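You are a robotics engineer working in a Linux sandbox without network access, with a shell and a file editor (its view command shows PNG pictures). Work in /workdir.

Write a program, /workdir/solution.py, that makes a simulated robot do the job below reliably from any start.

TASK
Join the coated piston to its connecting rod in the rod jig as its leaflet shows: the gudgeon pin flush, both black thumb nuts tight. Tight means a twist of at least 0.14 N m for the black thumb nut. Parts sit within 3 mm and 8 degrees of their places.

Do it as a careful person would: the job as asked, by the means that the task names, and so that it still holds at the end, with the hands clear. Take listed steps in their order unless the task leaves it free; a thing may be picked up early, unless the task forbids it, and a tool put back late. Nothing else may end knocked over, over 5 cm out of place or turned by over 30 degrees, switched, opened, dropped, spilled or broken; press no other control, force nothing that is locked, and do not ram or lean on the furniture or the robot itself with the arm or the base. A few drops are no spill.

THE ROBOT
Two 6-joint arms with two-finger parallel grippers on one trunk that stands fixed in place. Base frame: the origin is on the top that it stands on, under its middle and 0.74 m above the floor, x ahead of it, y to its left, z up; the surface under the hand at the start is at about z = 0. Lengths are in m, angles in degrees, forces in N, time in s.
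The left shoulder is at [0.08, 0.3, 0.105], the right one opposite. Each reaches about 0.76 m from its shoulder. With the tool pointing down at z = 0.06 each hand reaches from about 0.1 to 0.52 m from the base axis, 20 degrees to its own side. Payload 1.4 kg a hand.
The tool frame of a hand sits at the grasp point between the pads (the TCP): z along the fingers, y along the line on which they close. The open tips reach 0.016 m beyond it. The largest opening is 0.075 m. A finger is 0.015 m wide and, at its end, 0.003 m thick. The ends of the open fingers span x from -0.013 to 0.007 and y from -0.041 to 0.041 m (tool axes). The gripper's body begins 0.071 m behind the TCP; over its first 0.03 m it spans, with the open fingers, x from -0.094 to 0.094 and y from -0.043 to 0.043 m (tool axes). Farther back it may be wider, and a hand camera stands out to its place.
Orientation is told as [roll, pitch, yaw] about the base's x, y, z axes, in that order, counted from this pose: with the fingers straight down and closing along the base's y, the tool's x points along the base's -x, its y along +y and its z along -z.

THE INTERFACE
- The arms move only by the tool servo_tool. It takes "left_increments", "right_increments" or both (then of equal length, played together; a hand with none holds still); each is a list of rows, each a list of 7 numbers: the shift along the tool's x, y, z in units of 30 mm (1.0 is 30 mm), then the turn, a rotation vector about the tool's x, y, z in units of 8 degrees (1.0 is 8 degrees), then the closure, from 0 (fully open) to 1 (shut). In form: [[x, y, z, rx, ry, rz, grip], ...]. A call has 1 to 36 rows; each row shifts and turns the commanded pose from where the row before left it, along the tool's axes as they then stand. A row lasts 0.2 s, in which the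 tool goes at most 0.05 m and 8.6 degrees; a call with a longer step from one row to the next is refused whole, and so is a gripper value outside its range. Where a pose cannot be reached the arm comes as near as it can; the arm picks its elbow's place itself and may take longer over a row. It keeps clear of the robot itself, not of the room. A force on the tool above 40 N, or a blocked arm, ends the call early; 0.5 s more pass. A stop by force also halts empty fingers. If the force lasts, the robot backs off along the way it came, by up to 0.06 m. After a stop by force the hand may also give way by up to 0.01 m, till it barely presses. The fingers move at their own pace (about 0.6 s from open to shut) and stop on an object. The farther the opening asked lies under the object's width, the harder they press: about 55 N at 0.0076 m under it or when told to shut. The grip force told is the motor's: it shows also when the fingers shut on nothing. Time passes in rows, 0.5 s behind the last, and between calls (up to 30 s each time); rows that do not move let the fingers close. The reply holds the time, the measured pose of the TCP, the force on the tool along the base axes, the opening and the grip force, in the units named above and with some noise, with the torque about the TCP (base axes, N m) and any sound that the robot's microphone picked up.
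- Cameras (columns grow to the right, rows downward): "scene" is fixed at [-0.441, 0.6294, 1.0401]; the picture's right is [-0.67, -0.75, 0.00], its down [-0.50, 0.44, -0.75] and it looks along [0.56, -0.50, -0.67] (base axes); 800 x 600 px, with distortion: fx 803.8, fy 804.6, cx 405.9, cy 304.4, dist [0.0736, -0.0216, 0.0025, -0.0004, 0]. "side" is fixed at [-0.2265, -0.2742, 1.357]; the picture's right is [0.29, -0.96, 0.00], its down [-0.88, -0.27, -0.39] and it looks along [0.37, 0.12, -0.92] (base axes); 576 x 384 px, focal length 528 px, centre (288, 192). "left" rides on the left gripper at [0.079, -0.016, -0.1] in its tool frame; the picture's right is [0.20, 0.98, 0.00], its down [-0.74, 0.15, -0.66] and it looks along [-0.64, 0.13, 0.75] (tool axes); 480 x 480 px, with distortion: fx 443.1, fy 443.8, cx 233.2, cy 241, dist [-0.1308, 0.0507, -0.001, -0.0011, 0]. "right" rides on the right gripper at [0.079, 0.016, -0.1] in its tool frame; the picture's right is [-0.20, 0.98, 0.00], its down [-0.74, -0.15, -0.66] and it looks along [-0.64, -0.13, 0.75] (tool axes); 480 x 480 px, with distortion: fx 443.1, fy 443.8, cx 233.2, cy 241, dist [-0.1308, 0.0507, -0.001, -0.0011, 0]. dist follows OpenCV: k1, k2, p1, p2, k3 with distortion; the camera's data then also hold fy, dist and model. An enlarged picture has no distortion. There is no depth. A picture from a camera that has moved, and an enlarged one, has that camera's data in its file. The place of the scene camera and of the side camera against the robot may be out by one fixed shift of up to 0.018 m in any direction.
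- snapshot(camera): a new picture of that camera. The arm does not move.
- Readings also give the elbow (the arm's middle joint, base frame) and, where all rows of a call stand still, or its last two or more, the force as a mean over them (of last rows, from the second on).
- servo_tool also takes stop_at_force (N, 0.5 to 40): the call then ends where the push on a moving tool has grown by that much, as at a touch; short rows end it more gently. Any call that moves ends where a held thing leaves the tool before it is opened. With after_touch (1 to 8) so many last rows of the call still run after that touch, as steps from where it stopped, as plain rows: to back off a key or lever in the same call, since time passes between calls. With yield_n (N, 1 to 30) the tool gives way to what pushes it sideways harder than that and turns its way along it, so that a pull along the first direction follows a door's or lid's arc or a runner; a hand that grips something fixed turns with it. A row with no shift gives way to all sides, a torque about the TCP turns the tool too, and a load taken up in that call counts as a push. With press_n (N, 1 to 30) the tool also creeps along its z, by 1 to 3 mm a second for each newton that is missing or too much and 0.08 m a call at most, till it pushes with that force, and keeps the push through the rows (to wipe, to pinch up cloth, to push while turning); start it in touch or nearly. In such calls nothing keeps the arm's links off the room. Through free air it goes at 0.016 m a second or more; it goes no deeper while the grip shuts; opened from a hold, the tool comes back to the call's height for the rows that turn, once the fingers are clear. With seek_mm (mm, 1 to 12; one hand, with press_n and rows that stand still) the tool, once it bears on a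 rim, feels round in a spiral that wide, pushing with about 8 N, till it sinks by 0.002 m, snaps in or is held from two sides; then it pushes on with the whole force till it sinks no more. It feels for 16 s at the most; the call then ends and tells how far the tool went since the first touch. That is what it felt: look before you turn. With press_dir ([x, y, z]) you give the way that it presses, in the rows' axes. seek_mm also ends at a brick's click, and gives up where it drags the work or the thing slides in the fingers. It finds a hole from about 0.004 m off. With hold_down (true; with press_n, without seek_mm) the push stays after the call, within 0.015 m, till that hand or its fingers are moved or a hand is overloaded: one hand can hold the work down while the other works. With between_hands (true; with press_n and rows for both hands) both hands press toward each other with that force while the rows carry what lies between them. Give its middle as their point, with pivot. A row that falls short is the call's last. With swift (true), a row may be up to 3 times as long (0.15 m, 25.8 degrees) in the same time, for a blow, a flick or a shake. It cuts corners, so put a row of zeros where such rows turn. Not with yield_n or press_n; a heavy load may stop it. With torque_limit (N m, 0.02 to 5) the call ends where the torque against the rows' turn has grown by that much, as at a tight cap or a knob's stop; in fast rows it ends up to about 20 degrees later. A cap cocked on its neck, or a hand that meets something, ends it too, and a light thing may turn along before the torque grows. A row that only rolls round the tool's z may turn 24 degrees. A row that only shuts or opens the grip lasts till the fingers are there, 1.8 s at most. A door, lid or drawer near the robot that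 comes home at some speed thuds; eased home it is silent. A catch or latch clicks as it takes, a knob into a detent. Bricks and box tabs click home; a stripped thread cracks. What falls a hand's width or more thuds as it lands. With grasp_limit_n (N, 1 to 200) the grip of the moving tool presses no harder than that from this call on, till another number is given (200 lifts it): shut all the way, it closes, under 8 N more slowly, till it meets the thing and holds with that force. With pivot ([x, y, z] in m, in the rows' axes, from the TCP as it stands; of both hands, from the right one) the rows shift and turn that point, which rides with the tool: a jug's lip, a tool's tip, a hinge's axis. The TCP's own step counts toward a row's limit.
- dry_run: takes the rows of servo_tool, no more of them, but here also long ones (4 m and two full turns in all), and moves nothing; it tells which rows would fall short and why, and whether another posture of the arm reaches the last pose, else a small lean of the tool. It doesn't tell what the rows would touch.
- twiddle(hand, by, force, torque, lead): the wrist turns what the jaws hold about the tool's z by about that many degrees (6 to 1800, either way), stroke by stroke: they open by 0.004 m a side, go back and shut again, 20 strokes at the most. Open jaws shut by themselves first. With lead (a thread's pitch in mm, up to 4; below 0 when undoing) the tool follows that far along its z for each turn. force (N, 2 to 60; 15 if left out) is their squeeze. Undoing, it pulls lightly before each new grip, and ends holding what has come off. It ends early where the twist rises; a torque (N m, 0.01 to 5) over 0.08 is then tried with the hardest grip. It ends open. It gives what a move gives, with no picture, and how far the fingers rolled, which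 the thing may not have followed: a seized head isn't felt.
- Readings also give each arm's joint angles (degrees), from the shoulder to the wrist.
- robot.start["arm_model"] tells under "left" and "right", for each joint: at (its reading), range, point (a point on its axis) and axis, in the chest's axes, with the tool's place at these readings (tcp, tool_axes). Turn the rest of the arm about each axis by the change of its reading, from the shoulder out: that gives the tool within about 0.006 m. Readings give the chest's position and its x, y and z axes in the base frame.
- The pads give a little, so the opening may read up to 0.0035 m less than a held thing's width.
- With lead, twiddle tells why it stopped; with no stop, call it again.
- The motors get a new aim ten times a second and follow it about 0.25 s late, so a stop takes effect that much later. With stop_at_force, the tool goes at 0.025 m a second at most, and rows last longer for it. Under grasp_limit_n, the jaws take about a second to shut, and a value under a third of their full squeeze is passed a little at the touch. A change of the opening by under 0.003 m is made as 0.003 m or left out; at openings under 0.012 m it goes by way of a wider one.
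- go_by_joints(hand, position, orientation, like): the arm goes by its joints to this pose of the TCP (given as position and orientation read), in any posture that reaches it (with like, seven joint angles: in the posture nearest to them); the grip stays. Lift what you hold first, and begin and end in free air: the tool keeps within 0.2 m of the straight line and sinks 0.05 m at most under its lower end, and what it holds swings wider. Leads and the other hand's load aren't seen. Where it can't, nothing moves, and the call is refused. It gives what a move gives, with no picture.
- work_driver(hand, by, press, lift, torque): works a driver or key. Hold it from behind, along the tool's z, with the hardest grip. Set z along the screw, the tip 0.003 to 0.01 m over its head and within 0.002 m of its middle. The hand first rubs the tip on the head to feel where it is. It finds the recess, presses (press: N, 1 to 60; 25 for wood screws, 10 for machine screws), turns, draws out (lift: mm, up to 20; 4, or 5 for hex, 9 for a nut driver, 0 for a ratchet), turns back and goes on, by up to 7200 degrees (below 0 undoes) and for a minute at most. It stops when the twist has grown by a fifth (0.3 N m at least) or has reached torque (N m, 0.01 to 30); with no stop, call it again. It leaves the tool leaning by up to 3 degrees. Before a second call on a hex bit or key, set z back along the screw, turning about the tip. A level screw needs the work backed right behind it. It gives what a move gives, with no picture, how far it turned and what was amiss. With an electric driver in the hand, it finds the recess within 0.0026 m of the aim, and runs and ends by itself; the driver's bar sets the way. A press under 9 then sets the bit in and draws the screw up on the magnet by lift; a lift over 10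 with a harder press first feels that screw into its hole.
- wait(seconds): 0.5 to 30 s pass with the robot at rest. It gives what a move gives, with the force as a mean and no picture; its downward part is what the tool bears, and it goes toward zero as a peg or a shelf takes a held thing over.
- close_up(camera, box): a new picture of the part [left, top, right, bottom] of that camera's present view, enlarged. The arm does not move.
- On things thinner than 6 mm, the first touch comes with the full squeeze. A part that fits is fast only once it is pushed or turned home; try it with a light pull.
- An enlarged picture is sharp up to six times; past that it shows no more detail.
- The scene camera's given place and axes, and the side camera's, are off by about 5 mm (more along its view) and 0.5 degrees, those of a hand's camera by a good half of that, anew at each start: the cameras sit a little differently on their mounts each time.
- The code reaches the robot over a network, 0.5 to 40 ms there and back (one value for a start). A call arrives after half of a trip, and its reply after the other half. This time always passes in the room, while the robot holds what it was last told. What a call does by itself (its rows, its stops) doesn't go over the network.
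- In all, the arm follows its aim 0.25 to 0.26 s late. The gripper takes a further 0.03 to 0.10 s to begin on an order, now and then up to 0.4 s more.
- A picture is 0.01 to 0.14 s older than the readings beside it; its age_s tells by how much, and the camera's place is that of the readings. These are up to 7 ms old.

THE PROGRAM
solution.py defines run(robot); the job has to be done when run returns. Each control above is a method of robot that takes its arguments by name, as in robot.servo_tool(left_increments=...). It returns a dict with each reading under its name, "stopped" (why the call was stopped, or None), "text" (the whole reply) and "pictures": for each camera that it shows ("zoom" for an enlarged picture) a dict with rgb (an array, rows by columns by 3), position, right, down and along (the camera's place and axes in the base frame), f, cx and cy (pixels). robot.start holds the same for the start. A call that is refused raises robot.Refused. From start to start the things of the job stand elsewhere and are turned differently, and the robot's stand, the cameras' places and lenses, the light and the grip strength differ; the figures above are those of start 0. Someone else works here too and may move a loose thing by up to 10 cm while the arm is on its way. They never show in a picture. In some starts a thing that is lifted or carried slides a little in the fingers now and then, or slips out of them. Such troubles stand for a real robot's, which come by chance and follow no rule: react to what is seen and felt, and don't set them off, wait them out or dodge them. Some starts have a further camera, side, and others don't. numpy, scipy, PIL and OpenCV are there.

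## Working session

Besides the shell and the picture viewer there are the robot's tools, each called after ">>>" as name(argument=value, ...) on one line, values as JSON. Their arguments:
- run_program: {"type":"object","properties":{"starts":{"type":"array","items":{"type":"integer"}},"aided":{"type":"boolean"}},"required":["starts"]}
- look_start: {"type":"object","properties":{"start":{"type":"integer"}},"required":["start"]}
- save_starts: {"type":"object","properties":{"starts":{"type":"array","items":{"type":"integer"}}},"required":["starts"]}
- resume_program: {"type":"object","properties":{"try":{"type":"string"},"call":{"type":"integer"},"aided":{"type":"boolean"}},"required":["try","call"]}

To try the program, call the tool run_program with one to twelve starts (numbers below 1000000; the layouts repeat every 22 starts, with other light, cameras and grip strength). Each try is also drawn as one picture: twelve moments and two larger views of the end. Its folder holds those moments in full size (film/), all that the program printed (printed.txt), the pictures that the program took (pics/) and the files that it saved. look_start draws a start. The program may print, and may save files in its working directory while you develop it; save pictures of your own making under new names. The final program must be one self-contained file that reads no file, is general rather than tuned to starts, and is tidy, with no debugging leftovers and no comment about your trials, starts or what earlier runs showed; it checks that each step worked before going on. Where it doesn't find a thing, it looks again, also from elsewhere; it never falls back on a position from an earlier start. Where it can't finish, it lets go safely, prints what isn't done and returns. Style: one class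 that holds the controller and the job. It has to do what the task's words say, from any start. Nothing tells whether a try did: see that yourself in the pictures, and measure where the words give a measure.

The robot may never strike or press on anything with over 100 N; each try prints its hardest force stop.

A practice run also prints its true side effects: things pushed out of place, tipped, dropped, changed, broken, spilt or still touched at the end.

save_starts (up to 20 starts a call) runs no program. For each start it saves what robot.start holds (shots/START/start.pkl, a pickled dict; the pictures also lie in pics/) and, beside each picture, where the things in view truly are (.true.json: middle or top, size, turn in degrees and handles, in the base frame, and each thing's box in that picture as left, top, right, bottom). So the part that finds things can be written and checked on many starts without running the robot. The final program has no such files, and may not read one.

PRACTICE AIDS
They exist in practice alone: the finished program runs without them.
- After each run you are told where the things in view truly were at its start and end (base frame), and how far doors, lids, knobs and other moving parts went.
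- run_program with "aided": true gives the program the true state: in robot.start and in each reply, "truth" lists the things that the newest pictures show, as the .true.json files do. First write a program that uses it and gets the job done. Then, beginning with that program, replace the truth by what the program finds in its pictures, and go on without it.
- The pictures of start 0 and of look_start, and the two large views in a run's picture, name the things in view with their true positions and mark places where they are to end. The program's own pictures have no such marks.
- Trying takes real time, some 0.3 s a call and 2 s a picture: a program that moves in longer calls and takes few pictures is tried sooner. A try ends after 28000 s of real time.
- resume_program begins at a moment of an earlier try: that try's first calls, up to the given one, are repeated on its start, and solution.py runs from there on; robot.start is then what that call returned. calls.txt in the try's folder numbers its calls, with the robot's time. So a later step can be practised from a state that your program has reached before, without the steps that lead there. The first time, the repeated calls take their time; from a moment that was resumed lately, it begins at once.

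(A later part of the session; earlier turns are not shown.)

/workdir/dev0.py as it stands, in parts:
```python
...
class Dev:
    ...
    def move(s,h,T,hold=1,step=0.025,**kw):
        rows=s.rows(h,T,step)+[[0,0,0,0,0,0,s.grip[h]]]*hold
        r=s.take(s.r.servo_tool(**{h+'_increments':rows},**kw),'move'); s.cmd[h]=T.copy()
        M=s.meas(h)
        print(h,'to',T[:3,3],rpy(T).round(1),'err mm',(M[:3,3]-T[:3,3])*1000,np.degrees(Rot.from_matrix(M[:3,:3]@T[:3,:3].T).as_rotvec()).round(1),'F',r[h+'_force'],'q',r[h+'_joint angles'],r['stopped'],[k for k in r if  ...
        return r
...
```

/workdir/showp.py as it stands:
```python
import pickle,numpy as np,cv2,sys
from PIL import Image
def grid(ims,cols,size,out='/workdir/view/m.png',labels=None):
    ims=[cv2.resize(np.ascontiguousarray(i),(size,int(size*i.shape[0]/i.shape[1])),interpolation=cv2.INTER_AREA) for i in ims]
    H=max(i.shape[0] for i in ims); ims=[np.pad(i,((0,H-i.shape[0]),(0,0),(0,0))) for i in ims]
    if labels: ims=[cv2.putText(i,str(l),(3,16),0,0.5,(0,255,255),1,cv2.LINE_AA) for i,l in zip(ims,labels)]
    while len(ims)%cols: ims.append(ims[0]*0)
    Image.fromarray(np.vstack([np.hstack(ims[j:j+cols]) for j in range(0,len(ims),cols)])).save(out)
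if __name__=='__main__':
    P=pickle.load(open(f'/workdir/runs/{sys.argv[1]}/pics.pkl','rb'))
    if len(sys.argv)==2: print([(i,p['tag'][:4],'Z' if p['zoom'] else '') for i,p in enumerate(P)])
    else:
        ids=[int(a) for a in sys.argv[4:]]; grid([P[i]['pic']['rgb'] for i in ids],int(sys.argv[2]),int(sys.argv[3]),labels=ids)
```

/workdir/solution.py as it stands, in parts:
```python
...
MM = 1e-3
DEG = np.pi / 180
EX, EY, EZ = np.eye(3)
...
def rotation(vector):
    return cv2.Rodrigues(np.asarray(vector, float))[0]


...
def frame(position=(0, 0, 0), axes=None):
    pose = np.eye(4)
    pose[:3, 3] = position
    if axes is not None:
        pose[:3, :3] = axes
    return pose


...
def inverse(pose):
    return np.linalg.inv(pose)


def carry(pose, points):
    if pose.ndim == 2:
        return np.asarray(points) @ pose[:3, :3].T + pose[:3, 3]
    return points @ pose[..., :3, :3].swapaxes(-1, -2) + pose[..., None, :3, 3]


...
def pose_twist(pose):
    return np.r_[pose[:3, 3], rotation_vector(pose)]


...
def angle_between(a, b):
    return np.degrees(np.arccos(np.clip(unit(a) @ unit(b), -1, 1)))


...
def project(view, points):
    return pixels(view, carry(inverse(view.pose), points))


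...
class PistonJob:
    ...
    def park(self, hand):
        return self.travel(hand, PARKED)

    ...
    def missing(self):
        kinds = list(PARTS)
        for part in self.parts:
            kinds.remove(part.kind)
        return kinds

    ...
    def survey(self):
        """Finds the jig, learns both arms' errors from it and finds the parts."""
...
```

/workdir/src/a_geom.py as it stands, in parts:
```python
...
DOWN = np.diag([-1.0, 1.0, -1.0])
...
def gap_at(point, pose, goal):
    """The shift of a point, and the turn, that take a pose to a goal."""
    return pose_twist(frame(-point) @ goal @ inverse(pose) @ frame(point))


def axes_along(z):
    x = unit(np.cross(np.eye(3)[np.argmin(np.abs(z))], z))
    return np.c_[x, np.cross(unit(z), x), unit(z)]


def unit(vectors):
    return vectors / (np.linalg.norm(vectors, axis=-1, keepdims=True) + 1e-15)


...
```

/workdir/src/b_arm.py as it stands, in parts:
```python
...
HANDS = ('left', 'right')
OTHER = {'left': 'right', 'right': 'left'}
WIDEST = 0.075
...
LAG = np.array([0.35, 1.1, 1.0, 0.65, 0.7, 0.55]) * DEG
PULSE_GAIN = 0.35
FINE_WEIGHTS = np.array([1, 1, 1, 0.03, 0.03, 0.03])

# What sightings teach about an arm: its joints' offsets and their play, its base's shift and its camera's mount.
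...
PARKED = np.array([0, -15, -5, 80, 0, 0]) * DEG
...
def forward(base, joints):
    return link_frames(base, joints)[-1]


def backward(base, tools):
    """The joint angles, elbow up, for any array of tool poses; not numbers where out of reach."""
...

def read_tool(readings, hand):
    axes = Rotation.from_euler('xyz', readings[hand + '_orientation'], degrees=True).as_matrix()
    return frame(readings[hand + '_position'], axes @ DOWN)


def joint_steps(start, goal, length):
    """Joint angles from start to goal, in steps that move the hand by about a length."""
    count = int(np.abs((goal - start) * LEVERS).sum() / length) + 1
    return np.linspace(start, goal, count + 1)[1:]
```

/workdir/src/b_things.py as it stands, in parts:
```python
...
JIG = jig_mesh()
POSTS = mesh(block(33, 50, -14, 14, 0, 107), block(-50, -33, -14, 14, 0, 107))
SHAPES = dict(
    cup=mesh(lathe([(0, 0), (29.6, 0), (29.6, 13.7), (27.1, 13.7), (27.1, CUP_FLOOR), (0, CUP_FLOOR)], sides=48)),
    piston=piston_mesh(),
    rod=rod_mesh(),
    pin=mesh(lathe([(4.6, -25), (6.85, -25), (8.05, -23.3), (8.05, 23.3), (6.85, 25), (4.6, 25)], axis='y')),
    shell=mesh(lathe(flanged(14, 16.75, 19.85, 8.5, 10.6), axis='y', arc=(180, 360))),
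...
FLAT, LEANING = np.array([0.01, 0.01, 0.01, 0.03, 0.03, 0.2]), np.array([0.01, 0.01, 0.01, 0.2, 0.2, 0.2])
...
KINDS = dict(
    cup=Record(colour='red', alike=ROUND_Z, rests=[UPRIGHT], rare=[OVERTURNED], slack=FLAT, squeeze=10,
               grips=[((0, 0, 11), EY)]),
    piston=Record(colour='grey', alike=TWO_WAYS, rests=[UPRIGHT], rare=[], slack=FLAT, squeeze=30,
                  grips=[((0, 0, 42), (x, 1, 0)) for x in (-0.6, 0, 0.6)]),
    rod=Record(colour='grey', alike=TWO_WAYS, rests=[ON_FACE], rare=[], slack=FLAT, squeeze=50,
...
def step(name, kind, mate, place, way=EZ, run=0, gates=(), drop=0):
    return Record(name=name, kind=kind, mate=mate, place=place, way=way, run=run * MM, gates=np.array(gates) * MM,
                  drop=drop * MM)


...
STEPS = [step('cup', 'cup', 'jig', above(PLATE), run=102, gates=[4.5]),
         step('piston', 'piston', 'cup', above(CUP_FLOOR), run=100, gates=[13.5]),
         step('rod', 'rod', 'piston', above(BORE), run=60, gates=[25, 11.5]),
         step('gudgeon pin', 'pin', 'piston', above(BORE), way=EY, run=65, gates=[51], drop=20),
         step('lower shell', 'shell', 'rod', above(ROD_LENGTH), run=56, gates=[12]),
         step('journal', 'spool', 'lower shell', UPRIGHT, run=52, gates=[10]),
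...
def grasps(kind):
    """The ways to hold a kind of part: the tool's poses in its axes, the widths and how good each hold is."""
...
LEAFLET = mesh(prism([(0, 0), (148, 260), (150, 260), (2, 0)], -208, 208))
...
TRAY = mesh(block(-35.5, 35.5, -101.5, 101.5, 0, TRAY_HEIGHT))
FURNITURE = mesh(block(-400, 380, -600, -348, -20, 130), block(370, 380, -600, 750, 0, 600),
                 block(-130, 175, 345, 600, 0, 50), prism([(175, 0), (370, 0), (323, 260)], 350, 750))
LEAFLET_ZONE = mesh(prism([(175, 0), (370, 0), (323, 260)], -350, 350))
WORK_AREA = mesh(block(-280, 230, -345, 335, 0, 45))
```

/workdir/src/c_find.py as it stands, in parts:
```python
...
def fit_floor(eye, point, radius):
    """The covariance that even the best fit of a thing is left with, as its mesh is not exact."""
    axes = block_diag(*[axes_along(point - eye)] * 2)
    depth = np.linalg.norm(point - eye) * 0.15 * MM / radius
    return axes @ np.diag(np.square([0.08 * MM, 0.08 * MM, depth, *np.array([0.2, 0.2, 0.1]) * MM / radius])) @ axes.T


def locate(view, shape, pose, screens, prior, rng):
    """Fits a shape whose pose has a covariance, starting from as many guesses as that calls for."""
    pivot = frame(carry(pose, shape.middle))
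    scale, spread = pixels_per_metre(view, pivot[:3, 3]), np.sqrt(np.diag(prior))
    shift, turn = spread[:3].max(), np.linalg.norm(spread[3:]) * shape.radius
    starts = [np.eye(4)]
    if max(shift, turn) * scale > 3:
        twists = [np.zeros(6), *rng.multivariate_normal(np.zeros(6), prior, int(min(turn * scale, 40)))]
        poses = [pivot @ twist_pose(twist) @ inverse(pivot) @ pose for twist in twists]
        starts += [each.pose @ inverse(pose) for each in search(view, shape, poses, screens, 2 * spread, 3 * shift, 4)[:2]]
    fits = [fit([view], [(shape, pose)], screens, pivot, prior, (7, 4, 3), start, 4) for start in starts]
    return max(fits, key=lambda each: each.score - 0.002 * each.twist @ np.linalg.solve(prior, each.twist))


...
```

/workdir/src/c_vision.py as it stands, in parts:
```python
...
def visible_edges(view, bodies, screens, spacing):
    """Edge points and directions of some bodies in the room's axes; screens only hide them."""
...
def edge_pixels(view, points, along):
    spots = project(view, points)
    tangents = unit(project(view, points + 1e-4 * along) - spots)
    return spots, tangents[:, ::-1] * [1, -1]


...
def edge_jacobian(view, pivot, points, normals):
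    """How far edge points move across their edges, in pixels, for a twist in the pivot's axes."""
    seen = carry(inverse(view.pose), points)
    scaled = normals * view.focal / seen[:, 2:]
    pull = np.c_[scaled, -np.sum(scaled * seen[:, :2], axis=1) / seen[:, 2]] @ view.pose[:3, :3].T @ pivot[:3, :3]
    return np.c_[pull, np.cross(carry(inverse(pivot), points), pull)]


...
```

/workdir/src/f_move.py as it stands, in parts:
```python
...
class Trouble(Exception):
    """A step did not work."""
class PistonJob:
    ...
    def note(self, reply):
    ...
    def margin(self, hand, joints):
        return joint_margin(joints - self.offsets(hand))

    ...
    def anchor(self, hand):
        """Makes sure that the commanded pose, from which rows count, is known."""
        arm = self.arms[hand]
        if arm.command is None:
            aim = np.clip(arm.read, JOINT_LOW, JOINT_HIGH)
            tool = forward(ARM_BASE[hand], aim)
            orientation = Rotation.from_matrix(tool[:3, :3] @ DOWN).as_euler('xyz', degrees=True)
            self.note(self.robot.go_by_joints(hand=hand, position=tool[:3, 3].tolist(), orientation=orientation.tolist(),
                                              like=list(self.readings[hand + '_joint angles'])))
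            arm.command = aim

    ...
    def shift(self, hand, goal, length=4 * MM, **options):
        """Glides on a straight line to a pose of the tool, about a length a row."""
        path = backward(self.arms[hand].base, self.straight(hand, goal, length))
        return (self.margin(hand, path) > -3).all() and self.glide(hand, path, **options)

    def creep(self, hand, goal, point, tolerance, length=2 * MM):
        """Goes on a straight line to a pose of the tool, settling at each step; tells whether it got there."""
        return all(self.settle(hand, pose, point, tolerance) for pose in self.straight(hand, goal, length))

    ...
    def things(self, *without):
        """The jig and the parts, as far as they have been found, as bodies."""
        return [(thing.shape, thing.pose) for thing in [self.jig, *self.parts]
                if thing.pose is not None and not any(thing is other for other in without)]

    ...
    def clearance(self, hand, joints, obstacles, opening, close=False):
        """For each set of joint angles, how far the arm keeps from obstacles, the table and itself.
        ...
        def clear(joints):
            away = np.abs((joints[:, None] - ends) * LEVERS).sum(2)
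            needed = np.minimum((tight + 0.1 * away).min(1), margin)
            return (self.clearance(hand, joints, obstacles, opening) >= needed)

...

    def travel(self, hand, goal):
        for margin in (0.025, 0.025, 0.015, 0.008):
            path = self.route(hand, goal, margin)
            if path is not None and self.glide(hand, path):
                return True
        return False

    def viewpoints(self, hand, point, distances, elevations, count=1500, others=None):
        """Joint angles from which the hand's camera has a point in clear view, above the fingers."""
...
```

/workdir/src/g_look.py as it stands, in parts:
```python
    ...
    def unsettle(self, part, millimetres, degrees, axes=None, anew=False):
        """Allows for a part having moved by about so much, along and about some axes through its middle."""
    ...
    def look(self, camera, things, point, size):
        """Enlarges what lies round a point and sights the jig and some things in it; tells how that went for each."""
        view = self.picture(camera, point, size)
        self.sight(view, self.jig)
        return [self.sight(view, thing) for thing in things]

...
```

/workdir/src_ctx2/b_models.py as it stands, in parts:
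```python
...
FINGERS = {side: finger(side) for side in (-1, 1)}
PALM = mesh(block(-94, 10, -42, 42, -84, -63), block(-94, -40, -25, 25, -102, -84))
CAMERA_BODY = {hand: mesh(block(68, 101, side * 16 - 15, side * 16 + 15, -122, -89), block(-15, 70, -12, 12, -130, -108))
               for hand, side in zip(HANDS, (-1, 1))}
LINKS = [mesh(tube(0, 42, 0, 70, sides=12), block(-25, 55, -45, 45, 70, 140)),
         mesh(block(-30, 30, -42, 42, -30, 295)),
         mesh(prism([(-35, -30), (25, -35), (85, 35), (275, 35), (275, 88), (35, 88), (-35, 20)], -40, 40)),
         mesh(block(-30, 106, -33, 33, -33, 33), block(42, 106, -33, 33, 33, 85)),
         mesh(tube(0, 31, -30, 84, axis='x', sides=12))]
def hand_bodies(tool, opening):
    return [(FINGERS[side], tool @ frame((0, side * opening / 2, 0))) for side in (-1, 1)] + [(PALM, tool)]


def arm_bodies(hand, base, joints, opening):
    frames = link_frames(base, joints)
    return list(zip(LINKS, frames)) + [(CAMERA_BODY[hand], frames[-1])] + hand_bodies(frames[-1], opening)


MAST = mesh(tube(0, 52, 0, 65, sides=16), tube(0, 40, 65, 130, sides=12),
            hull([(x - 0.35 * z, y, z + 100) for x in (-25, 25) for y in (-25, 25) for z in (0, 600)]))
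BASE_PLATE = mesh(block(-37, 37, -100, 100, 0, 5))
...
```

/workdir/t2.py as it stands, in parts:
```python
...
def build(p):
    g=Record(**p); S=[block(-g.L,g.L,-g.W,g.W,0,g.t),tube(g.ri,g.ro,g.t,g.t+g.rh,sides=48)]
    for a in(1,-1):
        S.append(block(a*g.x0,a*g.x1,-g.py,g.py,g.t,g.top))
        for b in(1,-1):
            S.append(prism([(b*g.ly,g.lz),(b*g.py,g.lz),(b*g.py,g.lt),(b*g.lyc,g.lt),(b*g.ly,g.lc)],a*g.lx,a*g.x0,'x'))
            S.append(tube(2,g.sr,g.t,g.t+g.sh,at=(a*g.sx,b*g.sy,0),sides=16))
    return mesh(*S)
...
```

```bash
cd /workdir && cat > src/i_hands.py <<'E'

    # ------------------------------------------------------------ choosing a hold

    def best_hold(self, hand, part, holds, stops, least=-np.inf):
        """Of some holds on a part, the best with which a hand gets to each stop and away again, or None.

        A stop is a pose of the part, the move that it leaves by, and the fingers' gap to it there."""
        arm, alike, obstacles = self.arms[hand], KINDS[part.kind].alike, self.obstacles(hand, part, self.parked(OTHER[hand]))
        tools = [stop.pose @ alike @ holds.tools[:, None] for stop in stops]

        def ease(tool, margin):
            return np.where(margin > 3, 0.2 * np.minimum(margin, 15) - np.arccos(-tool[..., 2, 2].clip(-1, 1)), -np.inf)

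        ratings = [ease(each, self.margin(hand, backward(arm.base, each))) + 4 for each in tools]
        checked = [np.zeros(each.shape, bool) for each in ratings]
        while True:
            totals = holds.merits + sum(each.max(1) for each in ratings)
            best = [k for k in np.argsort(-totals)[:16] if totals[k] > least]
            if not best:
                return None
            turns = [each.argmax(1) for each in ratings]
            if all(done[best[0], turn[best[0]]] for done, turn in zip(checked, turns)):
                return Record(hand=hand, rating=totals[best[0]], width=holds.widths[best[0]],
                              tools=[alike[turn[best[0]]] @ holds.tools[best[0]] for turn in turns])
            for stop, tool, rating, done, turn in zip(stops, tools, ratings, checked, turns):
                for k in (k for k in best if not done[k, turn[k]]):
                    at = tool[k, turn[k]]
                    joints = backward(arm.base, np.array([at, *(backed(at, length) for length in (0.01, 0.025, BACK_OFF)),
                                                          *(frame(stop.move * share) @ at for share in (0.2, 0.5, 1))]))
                    rating[k, turn[k]], done[k, turn[k]] = ease(at, self.margin(hand, joints).min()), True
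                    if np.isfinite(rating[k, turn[k]]):
                        room = self.clearance(hand, joints, obstacles, holds.widths[k] + 2 * stop.gap, close=True).min()
                        rating[k, turn[k]] += min(0.65 * room / MM, 4) if room > 2 * MM else -np.inf

    def parked(self, hand):
        return arm_bodies(hand, self.arms[hand].base, PARKED, WIDEST)

    def seat(self, step, gap=0.0):
        """Where a step's part has to go, or a gap short of that."""
        mate = self.placed[step.mate]
        axes = self.jig.pose[:3, :3] if len(KINDS[mate.kind].alike) > 2 else mate.pose[:3, :3] if mate is not self.jig else None
        return None
E
cat > src/i_hands.py <<'E'

    # ------------------------------------------------------------ choosing a hold

    def best_hold(self, hand, part, holds, stops, least=-np.inf):
        """Of some holds on a part, the best with which a hand gets to each stop and away again, or None.

        A stop is a pose of the part, the move that it leaves by, and the fingers' gap to it there."""
        arm, alike, obstacles = self.arms[hand], KINDS[part.kind].alike, self.obstacles(hand, part, self.parked(OTHER[hand]))
        tools = [stop.pose @ alike @ holds.tools[:, None] for stop in stops]

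        def ease(tool, margin):
            return np.where(margin > 3, 0.2 * np.minimum(margin, 15) - np.arccos(-tool[..., 2, 2].clip(-1, 1)), -np.inf)

        ratings = [ease(each, self.margin(hand, backward(arm.base, each))) + 4 for each in tools]
        checked = [np.zeros(each.shape, bool) for each in ratings]
        while True:
            totals = holds.merits + sum(each.max(1) for each in ratings)
            best = [k for k in np.argsort(-totals)[:16] if totals[k] > least]
            if not best:
                return None
            turns = [each.argmax(1) for each in ratings]
            if all(done[best[0], turn[best[0]]] for done, turn in zip(checked, turns)):
                return Record(hand=hand, rating=totals[best[0]], width=holds.widths[best[0]],
                              tools=[alike[turn[best[0]]] @ holds.tools[best[0]] for turn in turns])
            for stop, tool, rating, done, turn in zip(stops, tools, ratings, checked, turns):
                for k in (k for k in best if not done[k, turn[k]]):
                    at = tool[k, turn[k]]
                    joints = backward(arm.base, np.array([at, *(backed(at, length) for length in (0.01, 0.025, BACK_OFF)),
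                                                          *(frame(stop.move * share) @ at for share in (0.2, 0.5, 1))]))
                    rating[k, turn[k]], done[k, turn[k]] = ease(at, self.margin(hand, joints).min()), True
                    if np.isfinite(rating[k, turn[k]]):
                        room = self.clearance(hand, joints, obstacles, holds.widths[k] + 2 * stop.gap, close=True).min()
                        rating[k, turn[k]] += min(0.65 * room / MM, 4) if room > 2 * MM else -np.inf

    def parked(self, hand):
        return arm_bodies(hand, self.arms[hand].base, PARKED, WIDEST)

    def seat(self, step, gap=0.0):
        """Where a step's part has to go, or a gap short of that."""
        mate = self.placed[step.mate]
        axes = mate.pose if mate.kind in ('piston', 'rod') else frame(mate.pose[:3, 3], self.jig.pose[:3, :3])
        return axes @ frame(step.way * gap) @ step.place

    def pick_stop(self, part):
        return Record(pose=part.pose, move=EZ * LIFT, gap=PICK_GAP)

    def place_stop(self, step):
        pose = self.seat(step, step.drop)
        return Record(pose=pose, move=self.seat(step, step.run)[:3, 3] - pose[:3, 3], gap=RELEASE_GAP)

    def plan(self, part, step, hands=HANDS):
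        """The best hand and hold to take a part from where it lies to its place, or None."""
        holds, best = grasps(part.kind), None
        if part.kind == 'nut':
            square = (holds.tools[:, 2, 2] < -0.999) & (np.abs(holds.tools[:, 0, 3]) < MM)
            holds = Record(**{name: values[square] for name, values in vars(holds).items()})
        for hand in hands:
            least = best.rating if best else -np.inf
            best = self.best_hold(hand, part, holds, [self.pick_stop(part), self.place_stop(step)], least) or best
        return best

    # ------------------------------------------------------------ taking a part

    def go(self, hand, tool):
        joints = backward(self.arms[hand].base, tool)
        if self.margin(hand, joints) < 0 or not self.travel(hand, joints):
            raise Trouble('the %s hand found no way' % hand)

    def look_at(self, camera, part, others=()):
        middle = carry(part.pose, part.shape.middle)
        return self.look(camera, [*others, part], middle, 2 * part.shape.radius + 0.05)[-1]

    def pick(self, part, plan):
        """Takes a part as planned, watching it on the way in, and lifts it."""
        hand, grasp, arm = plan.hand, plan.tools[0], self.arms[plan.hand]
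        self.park(OTHER[hand])
        self.set_grip(hand, plan.width + 2 * PICK_GAP)
        self.go(hand, backed(part.pose @ grasp, BACK_OFF))
        self.unsettle(part, [2, 2, 0], [0, 0, 3])
        for length in (BACK_OFF, 18 * MM, 0):
            goal = backed(part.pose @ grasp, length)
            if length < BACK_OFF:
                self.shift(hand, backed(goal, 2 * MM))
                self.settle(hand, goal, part.pose[:3, 3], 0.7 * MM)
            if not self.look_at(hand, part) and length:
                raise Trouble('the %s is not where it was' % part.kind)
        self.settle(hand, part.pose @ grasp, part.pose[:3, 3], 0.6 * MM)
        self.set_grip(hand, 0, grasp_limit_n=KINDS[part.kind].squeeze)
        hold = inverse(self.tool(hand)) @ part.pose
        pinched = carry(hold, grasp[:3, 3])
        upright = rotation(np.cross(hold[:3, :3] @ grasp[:3, 1], EY))
        arm.load, arm.hold = part, frame(pinched * [1, 0, 1], upright) @ frame(-pinched) @ hold
        arm.width = plan.width
        self.note(self.readings)
        self.unsettle(part, [1.5, 0.7, 1.5], [1.5, 3, 1.5], self.tool(hand)[:3, :3], anew=True)
        self.check_grip(hand)
        self.shift(hand, frame(EZ * LIFT) @ self.tool(hand))
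        self.check_grip(hand)
        self.look_at(hand, part)

    def check_grip(self, hand):
        arm = self.arms[hand]
        if not -4.5 * MM < arm.opening - arm.width < 3 * MM:
            raise Trouble('the %s is not in the hand' % arm.load.kind)

    def release(self, hand):
        """Lets go of the load and backs off."""
        arm, part = self.arms[hand], self.arms[hand].load
        self.set_grip(hand, arm.width + 2 * RELEASE_GAP)
        arm.load = None
        self.unsettle(part, [1, 1, 2], 2, anew=True)
        self.shift(hand, backed(self.tool(hand), BACK_OFF), 3 * MM)

    # ------------------------------------------------------------ bringing a part to its place

    def aim(self, hand, step, gap):
        """The tool's pose that has the held part a gap short of its place."""
        return self.seat(step, gap) @ inverse(self.arms[hand].hold)

    def post_watcher(self, hand, step):
        """Brings the other hand's camera to where it best shows how the held part stands to its place."""
        arm, other, part = self.arms[hand], OTHER[hand], self.arms[hand].load
        final = self.aim(hand, step, step.drop)
        tools = np.array([self.aim(hand, step, step.gates[0]), self.aim(hand, step, step.run), final, backed(final, BACK_OFF)])
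        worker = [arm_bodies(hand, arm.base, joints, arm.opening) for joints in backward(arm.base, tools)]
        held, mates = (part.shape, tools[0] @ arm.hold), [(each.shape, each.pose) for each in self.placed.values()]
        point = carry(held[1], part.shape.middle)

        def information(eye, screens):
            view = imagined_view(eye, point, 2 * part.shape.radius + 0.05)
            return np.linalg.inv(blur(view, [held], screens + mates, point) + blur(view, mates, screens + [held], point))

        own = information((tools[0] @ arm.mount)[:3, 3], hand_bodies(tools[0], arm.opening))
        options = self.viewpoints(other, point, (0.19, 0.3), (0, 55), 4000, sum(worker, [held]))[:60]
        eyes = (forward(self.arms[other].base, options) @ self.arms[other].mount)[:, :3, 3]
        costs = [np.diag(np.linalg.inv(own + information(eye, worker[0]))) @ FINE_WEIGHTS ** 2 for eye in eyes]
        return any(self.travel(other, options[k]) for k in np.argsort(costs)[:4])

    def watch(self, hand, part, cameras):
        """Sights a part and those that are in place with some cameras; tells whether any of them found it."""
        others = [each for each in self.placed.values() if each is not self.jig and each is not part]
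        return any([self.look_at(camera, part, others) for camera in cameras])

    def line_up(self, hand, step, gap, tolerance):
        """Brings the held part to a gap short of its place, till the cameras show that it is there."""
        arm, part = self.arms[hand], self.arms[hand].load
        for _ in range(6):
            self.unsettle(part, [0.3, 0.1, 0.3], [0.3, 0.5, 0.3], self.tool(hand)[:3, :3])
            self.watch(hand, part, [OTHER[hand], hand])
            point = carry(part.pose, part.shape.middle)
            error = gap_at(point, part.pose, self.seat(step, gap))
            if np.linalg.norm(error * FINE_WEIGHTS) < 1.5 * tolerance:
                return True
            if np.linalg.norm(error * FINE_WEIGHTS) > 4 * MM:
                self.shift(hand, self.aim(hand, step, gap), 2 * MM)
            self.settle(hand, self.aim(hand, step, gap), point, tolerance)
        return False

    def bring(self, part, plan, step):
        """Carries the held part to its place and sets it in."""
        hand, arm = plan.hand, self.arms[plan.hand]
        arm.hold = arm.hold @ plan.tools[0] @ inverse(plan.tools[1])
        self.note(self.readings)
        self.unsettle(part, [1.5, 0.5, 1.5], [1, 3, 1], self.tool(hand)[:3, :3], anew=True)
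        self.go(hand, self.aim(hand, step, step.run))
        self.post_watcher(hand, step)
        self.line_up(hand, step, step.run, 1.2 * MM)
        for gate in step.gates:
            self.shift(hand, self.aim(hand, step, gate + 2.5 * MM), 3 * MM)
            self.line_up(hand, step, gate, 0.25 * MM)
            self.creep(hand, self.aim(hand, step, max(gate - 4 * MM, step.drop)), carry(part.pose, part.shape.middle), 0.3 * MM, 1.5 * MM)
            self.watch(hand, part, [OTHER[hand], hand])
        self.shift(hand, self.aim(hand, step, step.drop), 2 * MM)
        self.watch(hand, part, [OTHER[hand], hand])
        self.release(hand)
        self.watch(hand, part, [OTHER[hand], hand])
        self.placed[step.name] = part

    def do(self, step):
        loose = [part for part in self.parts if part.kind == step.kind and not any(part is each for each in self.placed.values())]
        plans = [(self.plan(part, step), part) for part in loose if part.pose is not None]
        plan, part = max((each for each in plans if each[0]), key=lambda each: each[0].rating)
        self.pick(part, plan)
        self.bring(part, plan, step)
E
python - <<'E'
s=open('/workdir/src/b_arm.py').read()
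s=s.replace("PULSE_GAIN = 0.35\n","PULSE_GAIN = 0.35\nBACK_OFF, LIFT, PICK_GAP, RELEASE_GAP = np.array([45, 40, 5, 3]) * MM\n")
s=s.replace("def joint_steps(",'''def backed(tool, length):
    return tool @ frame((0, 0, -length))


def joint_steps(''')
open('/workdir/src/b_arm.py','w').write(s)
s=open('/workdir/src/c_find.py').read()
s=s.replace("def locate(",'''def imagined_view(eye, point, size):
    """The view that a camera would have of what lies round a point."""
    return Record(pose=frame(eye, axes_along(point - eye)), focal=np.full(2, 480 * np.linalg.norm(point - eye) / size),
                  centre=np.full(2, 240), size=np.full(2, 480), screens=[])


def blur(view, bodies, screens, point):
    """The covariance that a fit of some bodies to a view would be left with."""
    points, along = visible_edges(view, bodies, screens, 12)
    effects = edge_jacobian(view, frame(point), points, edge_pixels(view, points, along)[1])
    radius = max(shape.radius for shape, _ in bodies)
    return np.linalg.inv(effects.T @ effects / 4 + np.diag(1 / LEANING ** 2)) + fit_floor(view.pose[:3, 3], point, radius)


def locate(''')
open('/workdir/src/c_find.py','w').write(s)
s=open('/workdir/src/f_move.py').read()
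s=s.replace('''    def travel(self, hand, goal):
''','''    def travel(self, hand, goal):
        if np.abs(goal - self.joints(hand)).max() < 1.5 * DEG:
            return True
''')
open('/workdir/src/f_move.py','w').write(s)
E
cat > devtail.py <<'E'
import pickle,time,os,sys,traceback,io,glob,json
np.set_printoptions(precision=2,suppress=True,linewidth=180)
ALLMESH=[MAST,PALM,FINGERS[-1],FINGERS[1],*LINKS,*CAMERA_BODY.values(),JIG,*SHAPES.values(),POSTS,BASE_PLATE,LEAFLET,TRAY,FURNITURE,LEAFLET_ZONE,WORK_AREA]
MESHID={id(m):i for i,m in enumerate(ALLMESH)}
class PK(pickle.Pickler):
    def persistent_id(s,o): return MESHID.get(id(o))
class UK(pickle.Unpickler):
    def persistent_load(s,i): return ALLMESH[i]
class Proxy:
    def __init__(s,r,n=0): s.r=r; s.n=n; s.start=r.start; s.Refused=r.Refused; s.log=[]
    def __getattr__(s,k):
        f=getattr(s.r,k)
        def g(*a,**kw):
            s.n+=1; return f(*a,**kw)
        return g
LOG=None
def log(*a):
    global LOG
    if LOG is None: LOG=open('log.txt','w',buffering=1)
    print(*a,file=LOG)
def fmt(t): return '['+' '.join('%5.2f'%x for x in t[:3]*1e3)+' |'+' '.join('%5.2f'%x for x in t[3:]/DEG)+']'
class Dev(PistonJob):
    npic=0; step=None; pulses=[]; keep=True
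    def picture(s,camera,around=None,size=None):
        s.flush(); v=super().picture(camera,around,size); Dev.npic+=1; v.n=Dev.npic; s.last=v; v.drawn=[]; return v
    def flush(s):
        v=getattr(s,'last',None)
        if v is None or not Dev.keep: return
        d=dict(png=cv2.imencode('.jpg',v.rgb,[1,97])[1],**{k:getattr(v,k) for k in('focal','centre','size','pose','camera','screens','drawn','n')},things=s.things() if s.jig.pose is not None else [])
        os.makedirs('v',exist_ok=True); PK(open('v/%03d.pkl'%v.n,'wb')).dump(d); s.last=None
    def sight(s,view,thing):
        before=inverse(view.pose)@thing.pose; LAST.clear(); r=super().sight(view,thing)
        if r is not None:
            f=LAST[-1]; view.drawn.append((thing.kind,r,f.score,thing.shape,inverse(view.pose)@thing.pose if r else inverse(view.pose)@f.move@thing.pose))
            s.marks=getattr(s,'marks','')+' %s%s %.2f/%d %.1f'%('' if r else '!',thing.kind,f.score,f.count,np.linalg.norm(f.twist*FINE_WEIGHTS)*1e3)
        return r
    def look_at(s,camera,part,others=()):
        s.marks=''; r=super().look_at(camera,part,others); t=''
        if s.step is not None and np.linalg.norm(part.pose[:3,3]-s.seat(s.step)[:3,3])<.12 and (part.pose[2,3]>.011):
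            S=s.seat(s.step); t=fmt(pose_twist(inverse(S@inverse(s.step.place)@frame(s.step.place[:3,3]))@part.pose@inverse(frame(axes=s.step.place[:3,:3]))))
        log('  #%d %s'%(Dev.npic,camera[0]),t,s.marks); return r
    def settle(s,hand,goal,point,tol):
        n=s.robot.n; a=gap_at(point,s.tool(hand),goal); r=super().settle(hand,goal,point,tol)
        log('  settle',r,s.robot.n-n,'%.1f ->'%(np.linalg.norm(a*FINE_WEIGHTS)*1e3),fmt(gap_at(point,s.tool(hand),goal)),'F',s.readings[hand+'_force']); return r
    def play(s,hand,aims,**o):
        arm=s.arms[hand]; b=arm.read; c=arm.command; br=arm.breaks.copy(); r=super().play(hand,aims,**o)
        Dev.pulses.append((hand,b,c,np.array(aims[-4:]),len(aims),arm.read,br,s.readings[hand+'_joint angles'],arm.load and arm.load.kind,s.readings[hand+'_force'],s.readings[hand+'_moment'])); return r
    def set_grip(s,hand,o,**k):
        super().set_grip(hand,o,**k); log('  grip',hand,'%.1f -> %.1f'%(o*1e3,s.arms[hand].opening*1e3),s.readings[hand+'_grasp_force'])
    def plan(s,part,step,*a):
        t=time.process_time(); p=super().plan(part,step,*a)
        if p: log('plan',step.name,p.hand,'%.1f'%p.rating,'tilts',[int(angle_between((T@g)[:3,2],-EZ)) for T,g in zip((part.pose,s.seat(step)),p.tools)],'tcp',p.tools[1][:3,3]*1e3,'z',p.tools[1][:3,2],'x',p.tools[1][:3,0],'%.1fs'%(time.process_time()-t))
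        else: log('plan',step.name,None)
        return p
    def save(s,name):
        s.flush(); d={k:v for k,v in vars(s).items() if k not in('robot','readings','last')}
        PK(open('ck_%s.pkl'%name.replace(' ','_'),'wb')).dump(dict(job=d,n=s.robot.n,npic=Dev.npic)); log('CHECKPOINT',name,'call',s.robot.n,'t',s.readings['time_s'],'cpu %.0f'%time.process_time())
    @classmethod
    def load(c,robot,path):
        d=UK(open(path,'rb')).load(); s=c.__new__(c); vars(s).update(d['job']); s.robot=Proxy(robot,d['n']); Dev.npic=d['npic']; s.note(robot.start); return s
LAST=[]; _locate=locate
def locate(*a):
    r=_locate(*a); LAST.append(r); return r
def guarded(f):
    def run(robot):
        box=[]
        try: f(robot,box)
        except Exception: log(traceback.format_exc()); print(traceback.format_exc()[-600:])
        if box: box[0].flush()
        pickle.dump(Dev.pulses,open('pulses.pkl','wb')); print('cpu %.0f'%time.process_time())
    return run
E
cat > dev2.py <<'E'
@guarded
def run(robot,box):
    j=Dev(Proxy(robot)); box.append(j); j.survey(); log('missing',[p.kind for p in j.missing()],list(j.room)); j.save('survey')
    for st in STEPS[:2]:
        j.step=st; j.do(st); j.save(st.name)
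E
cat > build.sh <<'E'
#!/bin/bash
# usage: build.sh [dev tail file]
cd /workdir
if [ -n "$1" ]; then T="devtail.py $1"; else T=src/z_run.py; fi
cat src/a_*.py src/b_arm.py src/b_models.py src/b_things.py src/c_vision.py src/c_find.py src/[d-y]_*.py $T > solution.py; python -c "import solution"
E
./build.sh dev2.py; python -m pyflakes solution.py 2>&1 | head
```

```text
python3.13: No module named pyflakes
```

>>> run_program(starts=[0,1,3,4])

```text
start 0: the program ran to its end; ended at 117 s after 48 calls; force stops 0; side effects: none; picture: runs/014_start0/film.png
truly, at the start (base frame, m): 
truly, at the end (base frame, m): 
Traceback (most recent call last):
  File "solution.py", line 1692, in run
    try: f(robot,box)
         ~^^^^^^^^^^^
  File "solution.py", line 1701, in run
    j.step=st; j.do(st); j.save(st.name)
               ~~~~^^^^
  File "solution.py", line 1623, in do
    plan, part = max((each for each in plans if each[0]), key=lambda each: each[0].rating)
                 ~~~^^^^^^^^^^^^^^^^^^^^^^^^^^^^^^^^^^^^^^^^^^^^^^^^^^^^^^^^^^^^^^^^^^^^^^
ValueError: max() iterable argument is empty

cpu 88

start 1: the program ran to its end; ended at 131 s after 54 calls; force stops 0; side effects: none; picture: runs/014_start1/film.png
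truly, at the start (base frame, m): 
truly, at the end (base frame, m): 
Traceback (most recent call last):
  File "solution.py", line 1692, in run
    try: f(robot,box)
         ~^^^^^^^^^^^
  File "solution.py", line 1701, in run
    j.step=st; j.do(st); j.save(st.name)
               ~~~~^^^^
  File "solution.py", line 1623, in do
    plan, part = max((each for each in plans if each[0]), key=lambda each: each[0].rating)
                 ~~~^^^^^^^^^^^^^^^^^^^^^^^^^^^^^^^^^^^^^^^^^^^^^^^^^^^^^^^^^^^^^^^^^^^^^^
ValueError: max() iterable argument is empty

cpu 92

start 3: the program ran to its end; ended at 145 s after 55 calls; force stops 0; side effects: none; picture: runs/014_start3/film.png
truly, at the start (base frame, m): 
truly, at the end (base frame, m): 
Traceback (most recent call last):
  File "solution.py", line 1692, in run
    try: f(robot,box)
         ~^^^^^^^^^^^
  File "solution.py", line 1701, in run
    j.step=st; j.do(st); j.save(st.name)
               ~~~~^^^^
  File "solution.py", line 1623, in do
    plan, part = max((each for each in plans if each[0]), key=lambda each: each[0].rating)
                 ~~~^^^^^^^^^^^^^^^^^^^^^^^^^^^^^^^^^^^^^^^^^^^^^^^^^^^^^^^^^^^^^^^^^^^^^^
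ValueError: max() iterable argument is empty

cpu 90

start 4: the program ran to its end; ended at 156 s after 62 calls; force stops 0; side effects: none; picture: runs/014_start4/film.png
truly, at the start (base frame, m): 
truly, at the end (base frame, m): 
Traceback (most recent call last):
  File "solution.py", line 1692, in run
    try: f(robot,box)
         ~^^^^^^^^^^^
  File "solution.py", line 1701, in run
    j.step=st; j.do(st); j.save(st.name)
               ~~~~^^^^
  File "solution.py", line 1623, in do
    plan, part = max((each for each in plans if each[0]), key=lambda each: each[0].rating)
                 ~~~^^^^^^^^^^^^^^^^^^^^^^^^^^^^^^^^^^^^^^^^^^^^^^^^^^^^^^^^^^^^^^^^^^^^^^
ValueError: max() iterable argument is empty

cpu 101
```

```bash
cd /workdir && cat runs/014_*/log.txt | grep -v "^ \|Trace\|Value\|^$"; cat > off.py <<'E'
# offline access to a checkpoint: from off import *; j=ck(14,0,'survey')
import sys; sys.path.insert(0,'/workdir')
from solution import *
from showp import grid
import solution
solution.LOG=sys.stdout
def rundir(run,start): return glob.glob('/workdir/runs/%03d_start%d*'%(run,start))[0] if not glob.glob('/workdir/runs/%03d_start%d'%(run,start)) else '/workdir/runs/%03d_start%d'%(run,start)
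def ck(run,start,name):
    d=UK(open(rundir(run,start)+'/ck_%s.pkl'%name,'rb')).load(); s=Dev.__new__(Dev); vars(s).update(d['job']); return s
def getview(run,start,n):
    d=UK(open(rundir(run,start)+'/v/%03d.pkl'%n,'rb')).load(); v=Record(**d); v.rgb=cv2.imdecode(d['png'],1); v.tones=cv2.GaussianBlur(np.log(v.rgb.astype(np.float32)+25),(0,0),.8); v.responses={}; return v
def draw(v,plain=False,spacing=7):
    img=v.rgb.copy()
    if not plain:
        B=[(sh,v.pose@T) for k,r,s,sh,T in v.drawn]
        for (k,r,s,sh,T),b in zip(v.drawn,B):
            P,A=visible_edges(v,[b],[x for x in v.things if not(x[0] is sh and np.linalg.norm(x[1][:3,3]-b[1][:3,3])<.01 and angle_between(x[1][:3,2],b[1][:3,2])<90)],spacing)
            for u,w in project(v,P): cv2.circle(img,(int(u*16),int(w*16)),12,(0,255,0) if r else (255,0,0),-1,cv2.LINE_AA,4)
    return img
if __name__=='__main__':
    a=sys.argv; plain='-p' in a; a=[x for x in a if x!='-p']; run,cols,size=map(int,a[1:4]); ims=[];lab=[]
    for x in a[4:]:
        st,ns=x.split(':')
        for n in ns.split(','): ims.append(draw(getview(run,int(st),int(n)),plain)); lab.append('%s:%s'%(st,n))
    grid(ims,cols,size,labels=lab)
E
cat > t25.py <<'E'
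from off import *
j=ck(14,0,'survey'); print(j.jig.pose[:3,3],[(p.kind,p.pose[:3,3].round(3)) for p in j.parts])
p=j.parts[0]; H=grasps('cup')
for h in HANDS:
    print(h,j.best_hold(h,p,H,[j.pick_stop(p)]))
    print(h,j.best_hold(h,p,H,[j.place_stop(STEPS[0])]))
E
OMP_NUM_THREADS=1 python t25.py
```

```text
missing [] ['furniture', 'leaflet']
CHECKPOINT survey call 48 t 116.9 cpu 19
plan cup None
missing [] ['furniture', 'leaflet', 'tray']
CHECKPOINT survey call 54 t 131.0 cpu 19
plan cup None
missing [] ['furniture', 'leaflet', 'tray']
CHECKPOINT survey call 55 t 144.8 cpu 22
plan cup None
missing [] ['furniture', 'leaflet', 'tray']
CHECKPOINT survey call 62 t 155.7 cpu 21
plan cup None
[ 0.34 -0.1   0.  ] [('cup', array([0.3 , 0.07, 0.  ])), ('piston', array([0.15, 0.13, 0.  ])), ('rod', array([0.39, 0.08, 0.01])), ('shell', array([ 0.15, -0.03,  0.02])), ('shell', array([ 0.44, -0.24,  0.  ])), ('spool', array([ 0.31, -0.23,  0.02])), ('cap', array([ 0.47, -0.17,  0.  ])), ('pin', array([ 0.13, -0.19,  0.01])), ('nut', array([ 0.34, -0.35,  0.  ])), ('nut', array([ 0.23, -0.18,  0.  ]))]
left namespace(hand='left', rating=np.float64(14.392415913718672), width=np.float64(0.059200000000000065), tools=[array([[-1.  ,  0.  ,  0.  , -0.  ],
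       [ 0.  ,  1.  ,  0.  ,  0.  ],
       [ 0.  ,  0.  , -1.  ,  0.02],
       [ 0.  ,  0.  ,  0.  ,  1.  ]])])
left None
right namespace(hand='right', rating=np.float64(14.392415913718672), width=np.float64(0.059200000000000065), tools=[array([[ 0.87, -0.5 ,  0.  ,  0.  ],
       [-0.5 , -0.87,  0.  , -0.  ],
       [ 0.  ,  0.  , -1.  ,  0.02],
       [ 0.  ,  0.  ,  0.  ,  1.  ]])])
right namespace(hand='right', rating=np.float64(9.381155612116906), width=np.float64(0.059200000000000065), tools=[array([[ 0.62, -0.26,  0.74, -0.01],
       [-0.17, -0.97, -0.2 ,  0.  ],
       [ 0.77,  0.  , -0.64,  0.02],
       [ 0.  ,  0.  ,  0.  ,  1.  ]])])
```

```bash
cd /workdir && cat > dev3.py <<'E'
@guarded
def run(robot,box):
    j=Dev.load(robot,'/workdir/runs/014_start0/ck_survey.pkl'); box.append(j)
    j.set_grip('right',0.05)
    for yaw in (40,130,-50):
        T=frame((0.24,-0.06,0.15),rotation(EZ*yaw*DEG)@DOWN); q=backward(j.arms['right'].base,T); log(yaw,q/DEG)
        j.park('left'); j.go('right',T)
        pt=carry(T,(-0.03,0,-0.06))
        o=j.viewpoints('left',pt,(.25,.33),(-12,3),6000); eyes=(forward(j.arms['left'].base,o)@j.arms['left'].mount)[:,:3,3]
        d=unit(eyes-pt); k=np.argmax(np.maximum(np.abs(d@T[:3,1]),np.abs(d@T[:3,0])))
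        j.travel('left',o[k]); v=j.picture('left',pt,0.2); log(v.n,T[:3,:3].T@d[k])
    j.park('left'); j.park('right')
    L=j.room['leaflet'][1]; pt=carry(L,(0.07,0,0.12))
    for h,dy in (('left',.1),('right',-.1)):
        p=carry(L,(0.07,dy,0.12)); o=j.viewpoints(h,p,(.25,.33),(20,45),6000); eyes=(forward(j.arms[h].base,o)@j.arms[h].mount)
        k=np.argmax(unit(eyes[:,:3,3]-p)@np.array([-.87,0,.5])-eyes[:,2,1]*.3); j.travel(h,o[k]); v=j.picture(h); log(v.n)
        for z in (.19,.12,.05):
            for y in (dy+.05,dy-.05): v=j.picture(h,carry(L,(z*148/260,y,z)),.1)
        j.park(h)
E
./build.sh dev3.py
```

```text
(no output)
```

>>> resume_program(try="014_start0", call=48)

```text
start 0: the program ran to its end; ended at 194 s after 32 calls; force stops 0; side effects: none; picture: runs/015_start0/film.png
truly, at the start (base frame, m): 
truly, at the end (base frame, m): 
cpu 4
```

```bash
cd /workdir && cat runs/015_start0/log.txt; cat > t26.py <<'E'
from off import *
ns=sorted(int(f[-7:-4]) for f in glob.glob('runs/015_start0/v/*.pkl')); print(ns)
ims=[]
for n in ns[:3]:
    v=getview(15,0,n); img=cv2.resize(np.clip((v.rgb/255.)**.6*255,0,255).astype(np.uint8),None,fx=1.3,fy=1.3,interpolation=cv2.INTER_CUBIC); B=v.screens[-4:]; v.screens=[]
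    P,A=visible_edges(v,B,[],6)
    for u,w in (project(v,P)+.5)*1.3-.5: cv2.circle(img,(int(u*16),int(w*16)),12,(0,255,0),-1,cv2.LINE_AA,4)
    ims.append(img)
grid(ims,3,620)
E
python t26.py
```

```text
  grip right 50.0 -> 50.0 0.1
40 [50.44 13.82 -6.54 82.73  0.   10.44]
26 [-0.    1.    0.01]
130 [ 60.19   6.86   1.73  81.41  -0.   -69.81]
27 [-1.    0.03  0.04]
-50 [43.32  2.88  6.06 81.06  0.   93.32]
28 [1.   0.01 0.01]
29
36
[26, 27, 28, 29, 30, 31, 32, 33, 34, 35, 36, 37, 38, 39, 40, 41, 42]
```

View /workdir/view/m.png

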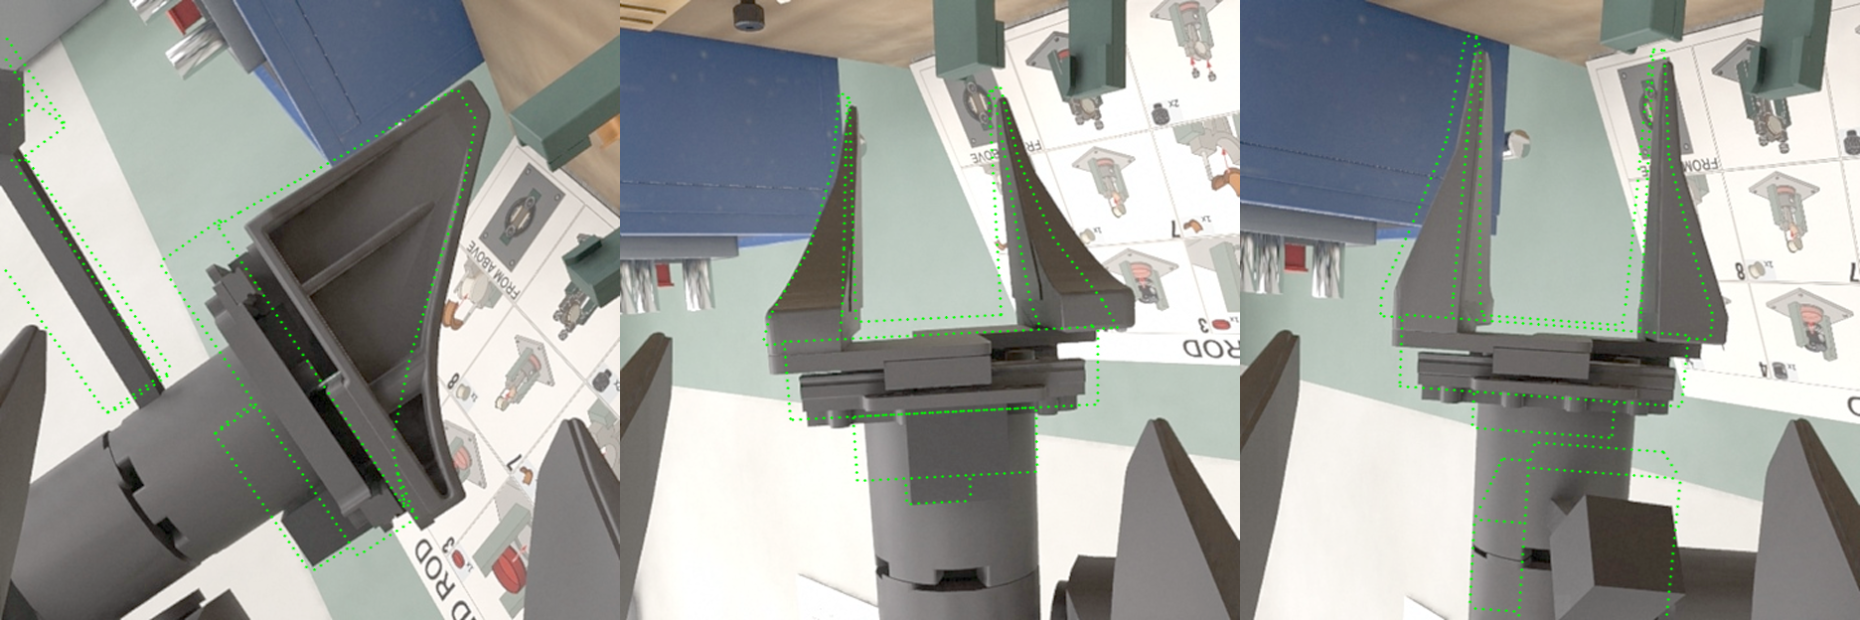

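```bash
cd /workdir && python off.py -p 15 4 440 0:30,31,32,33,34,35,37,38,39,40,41,42
```

```text
(no output)
```

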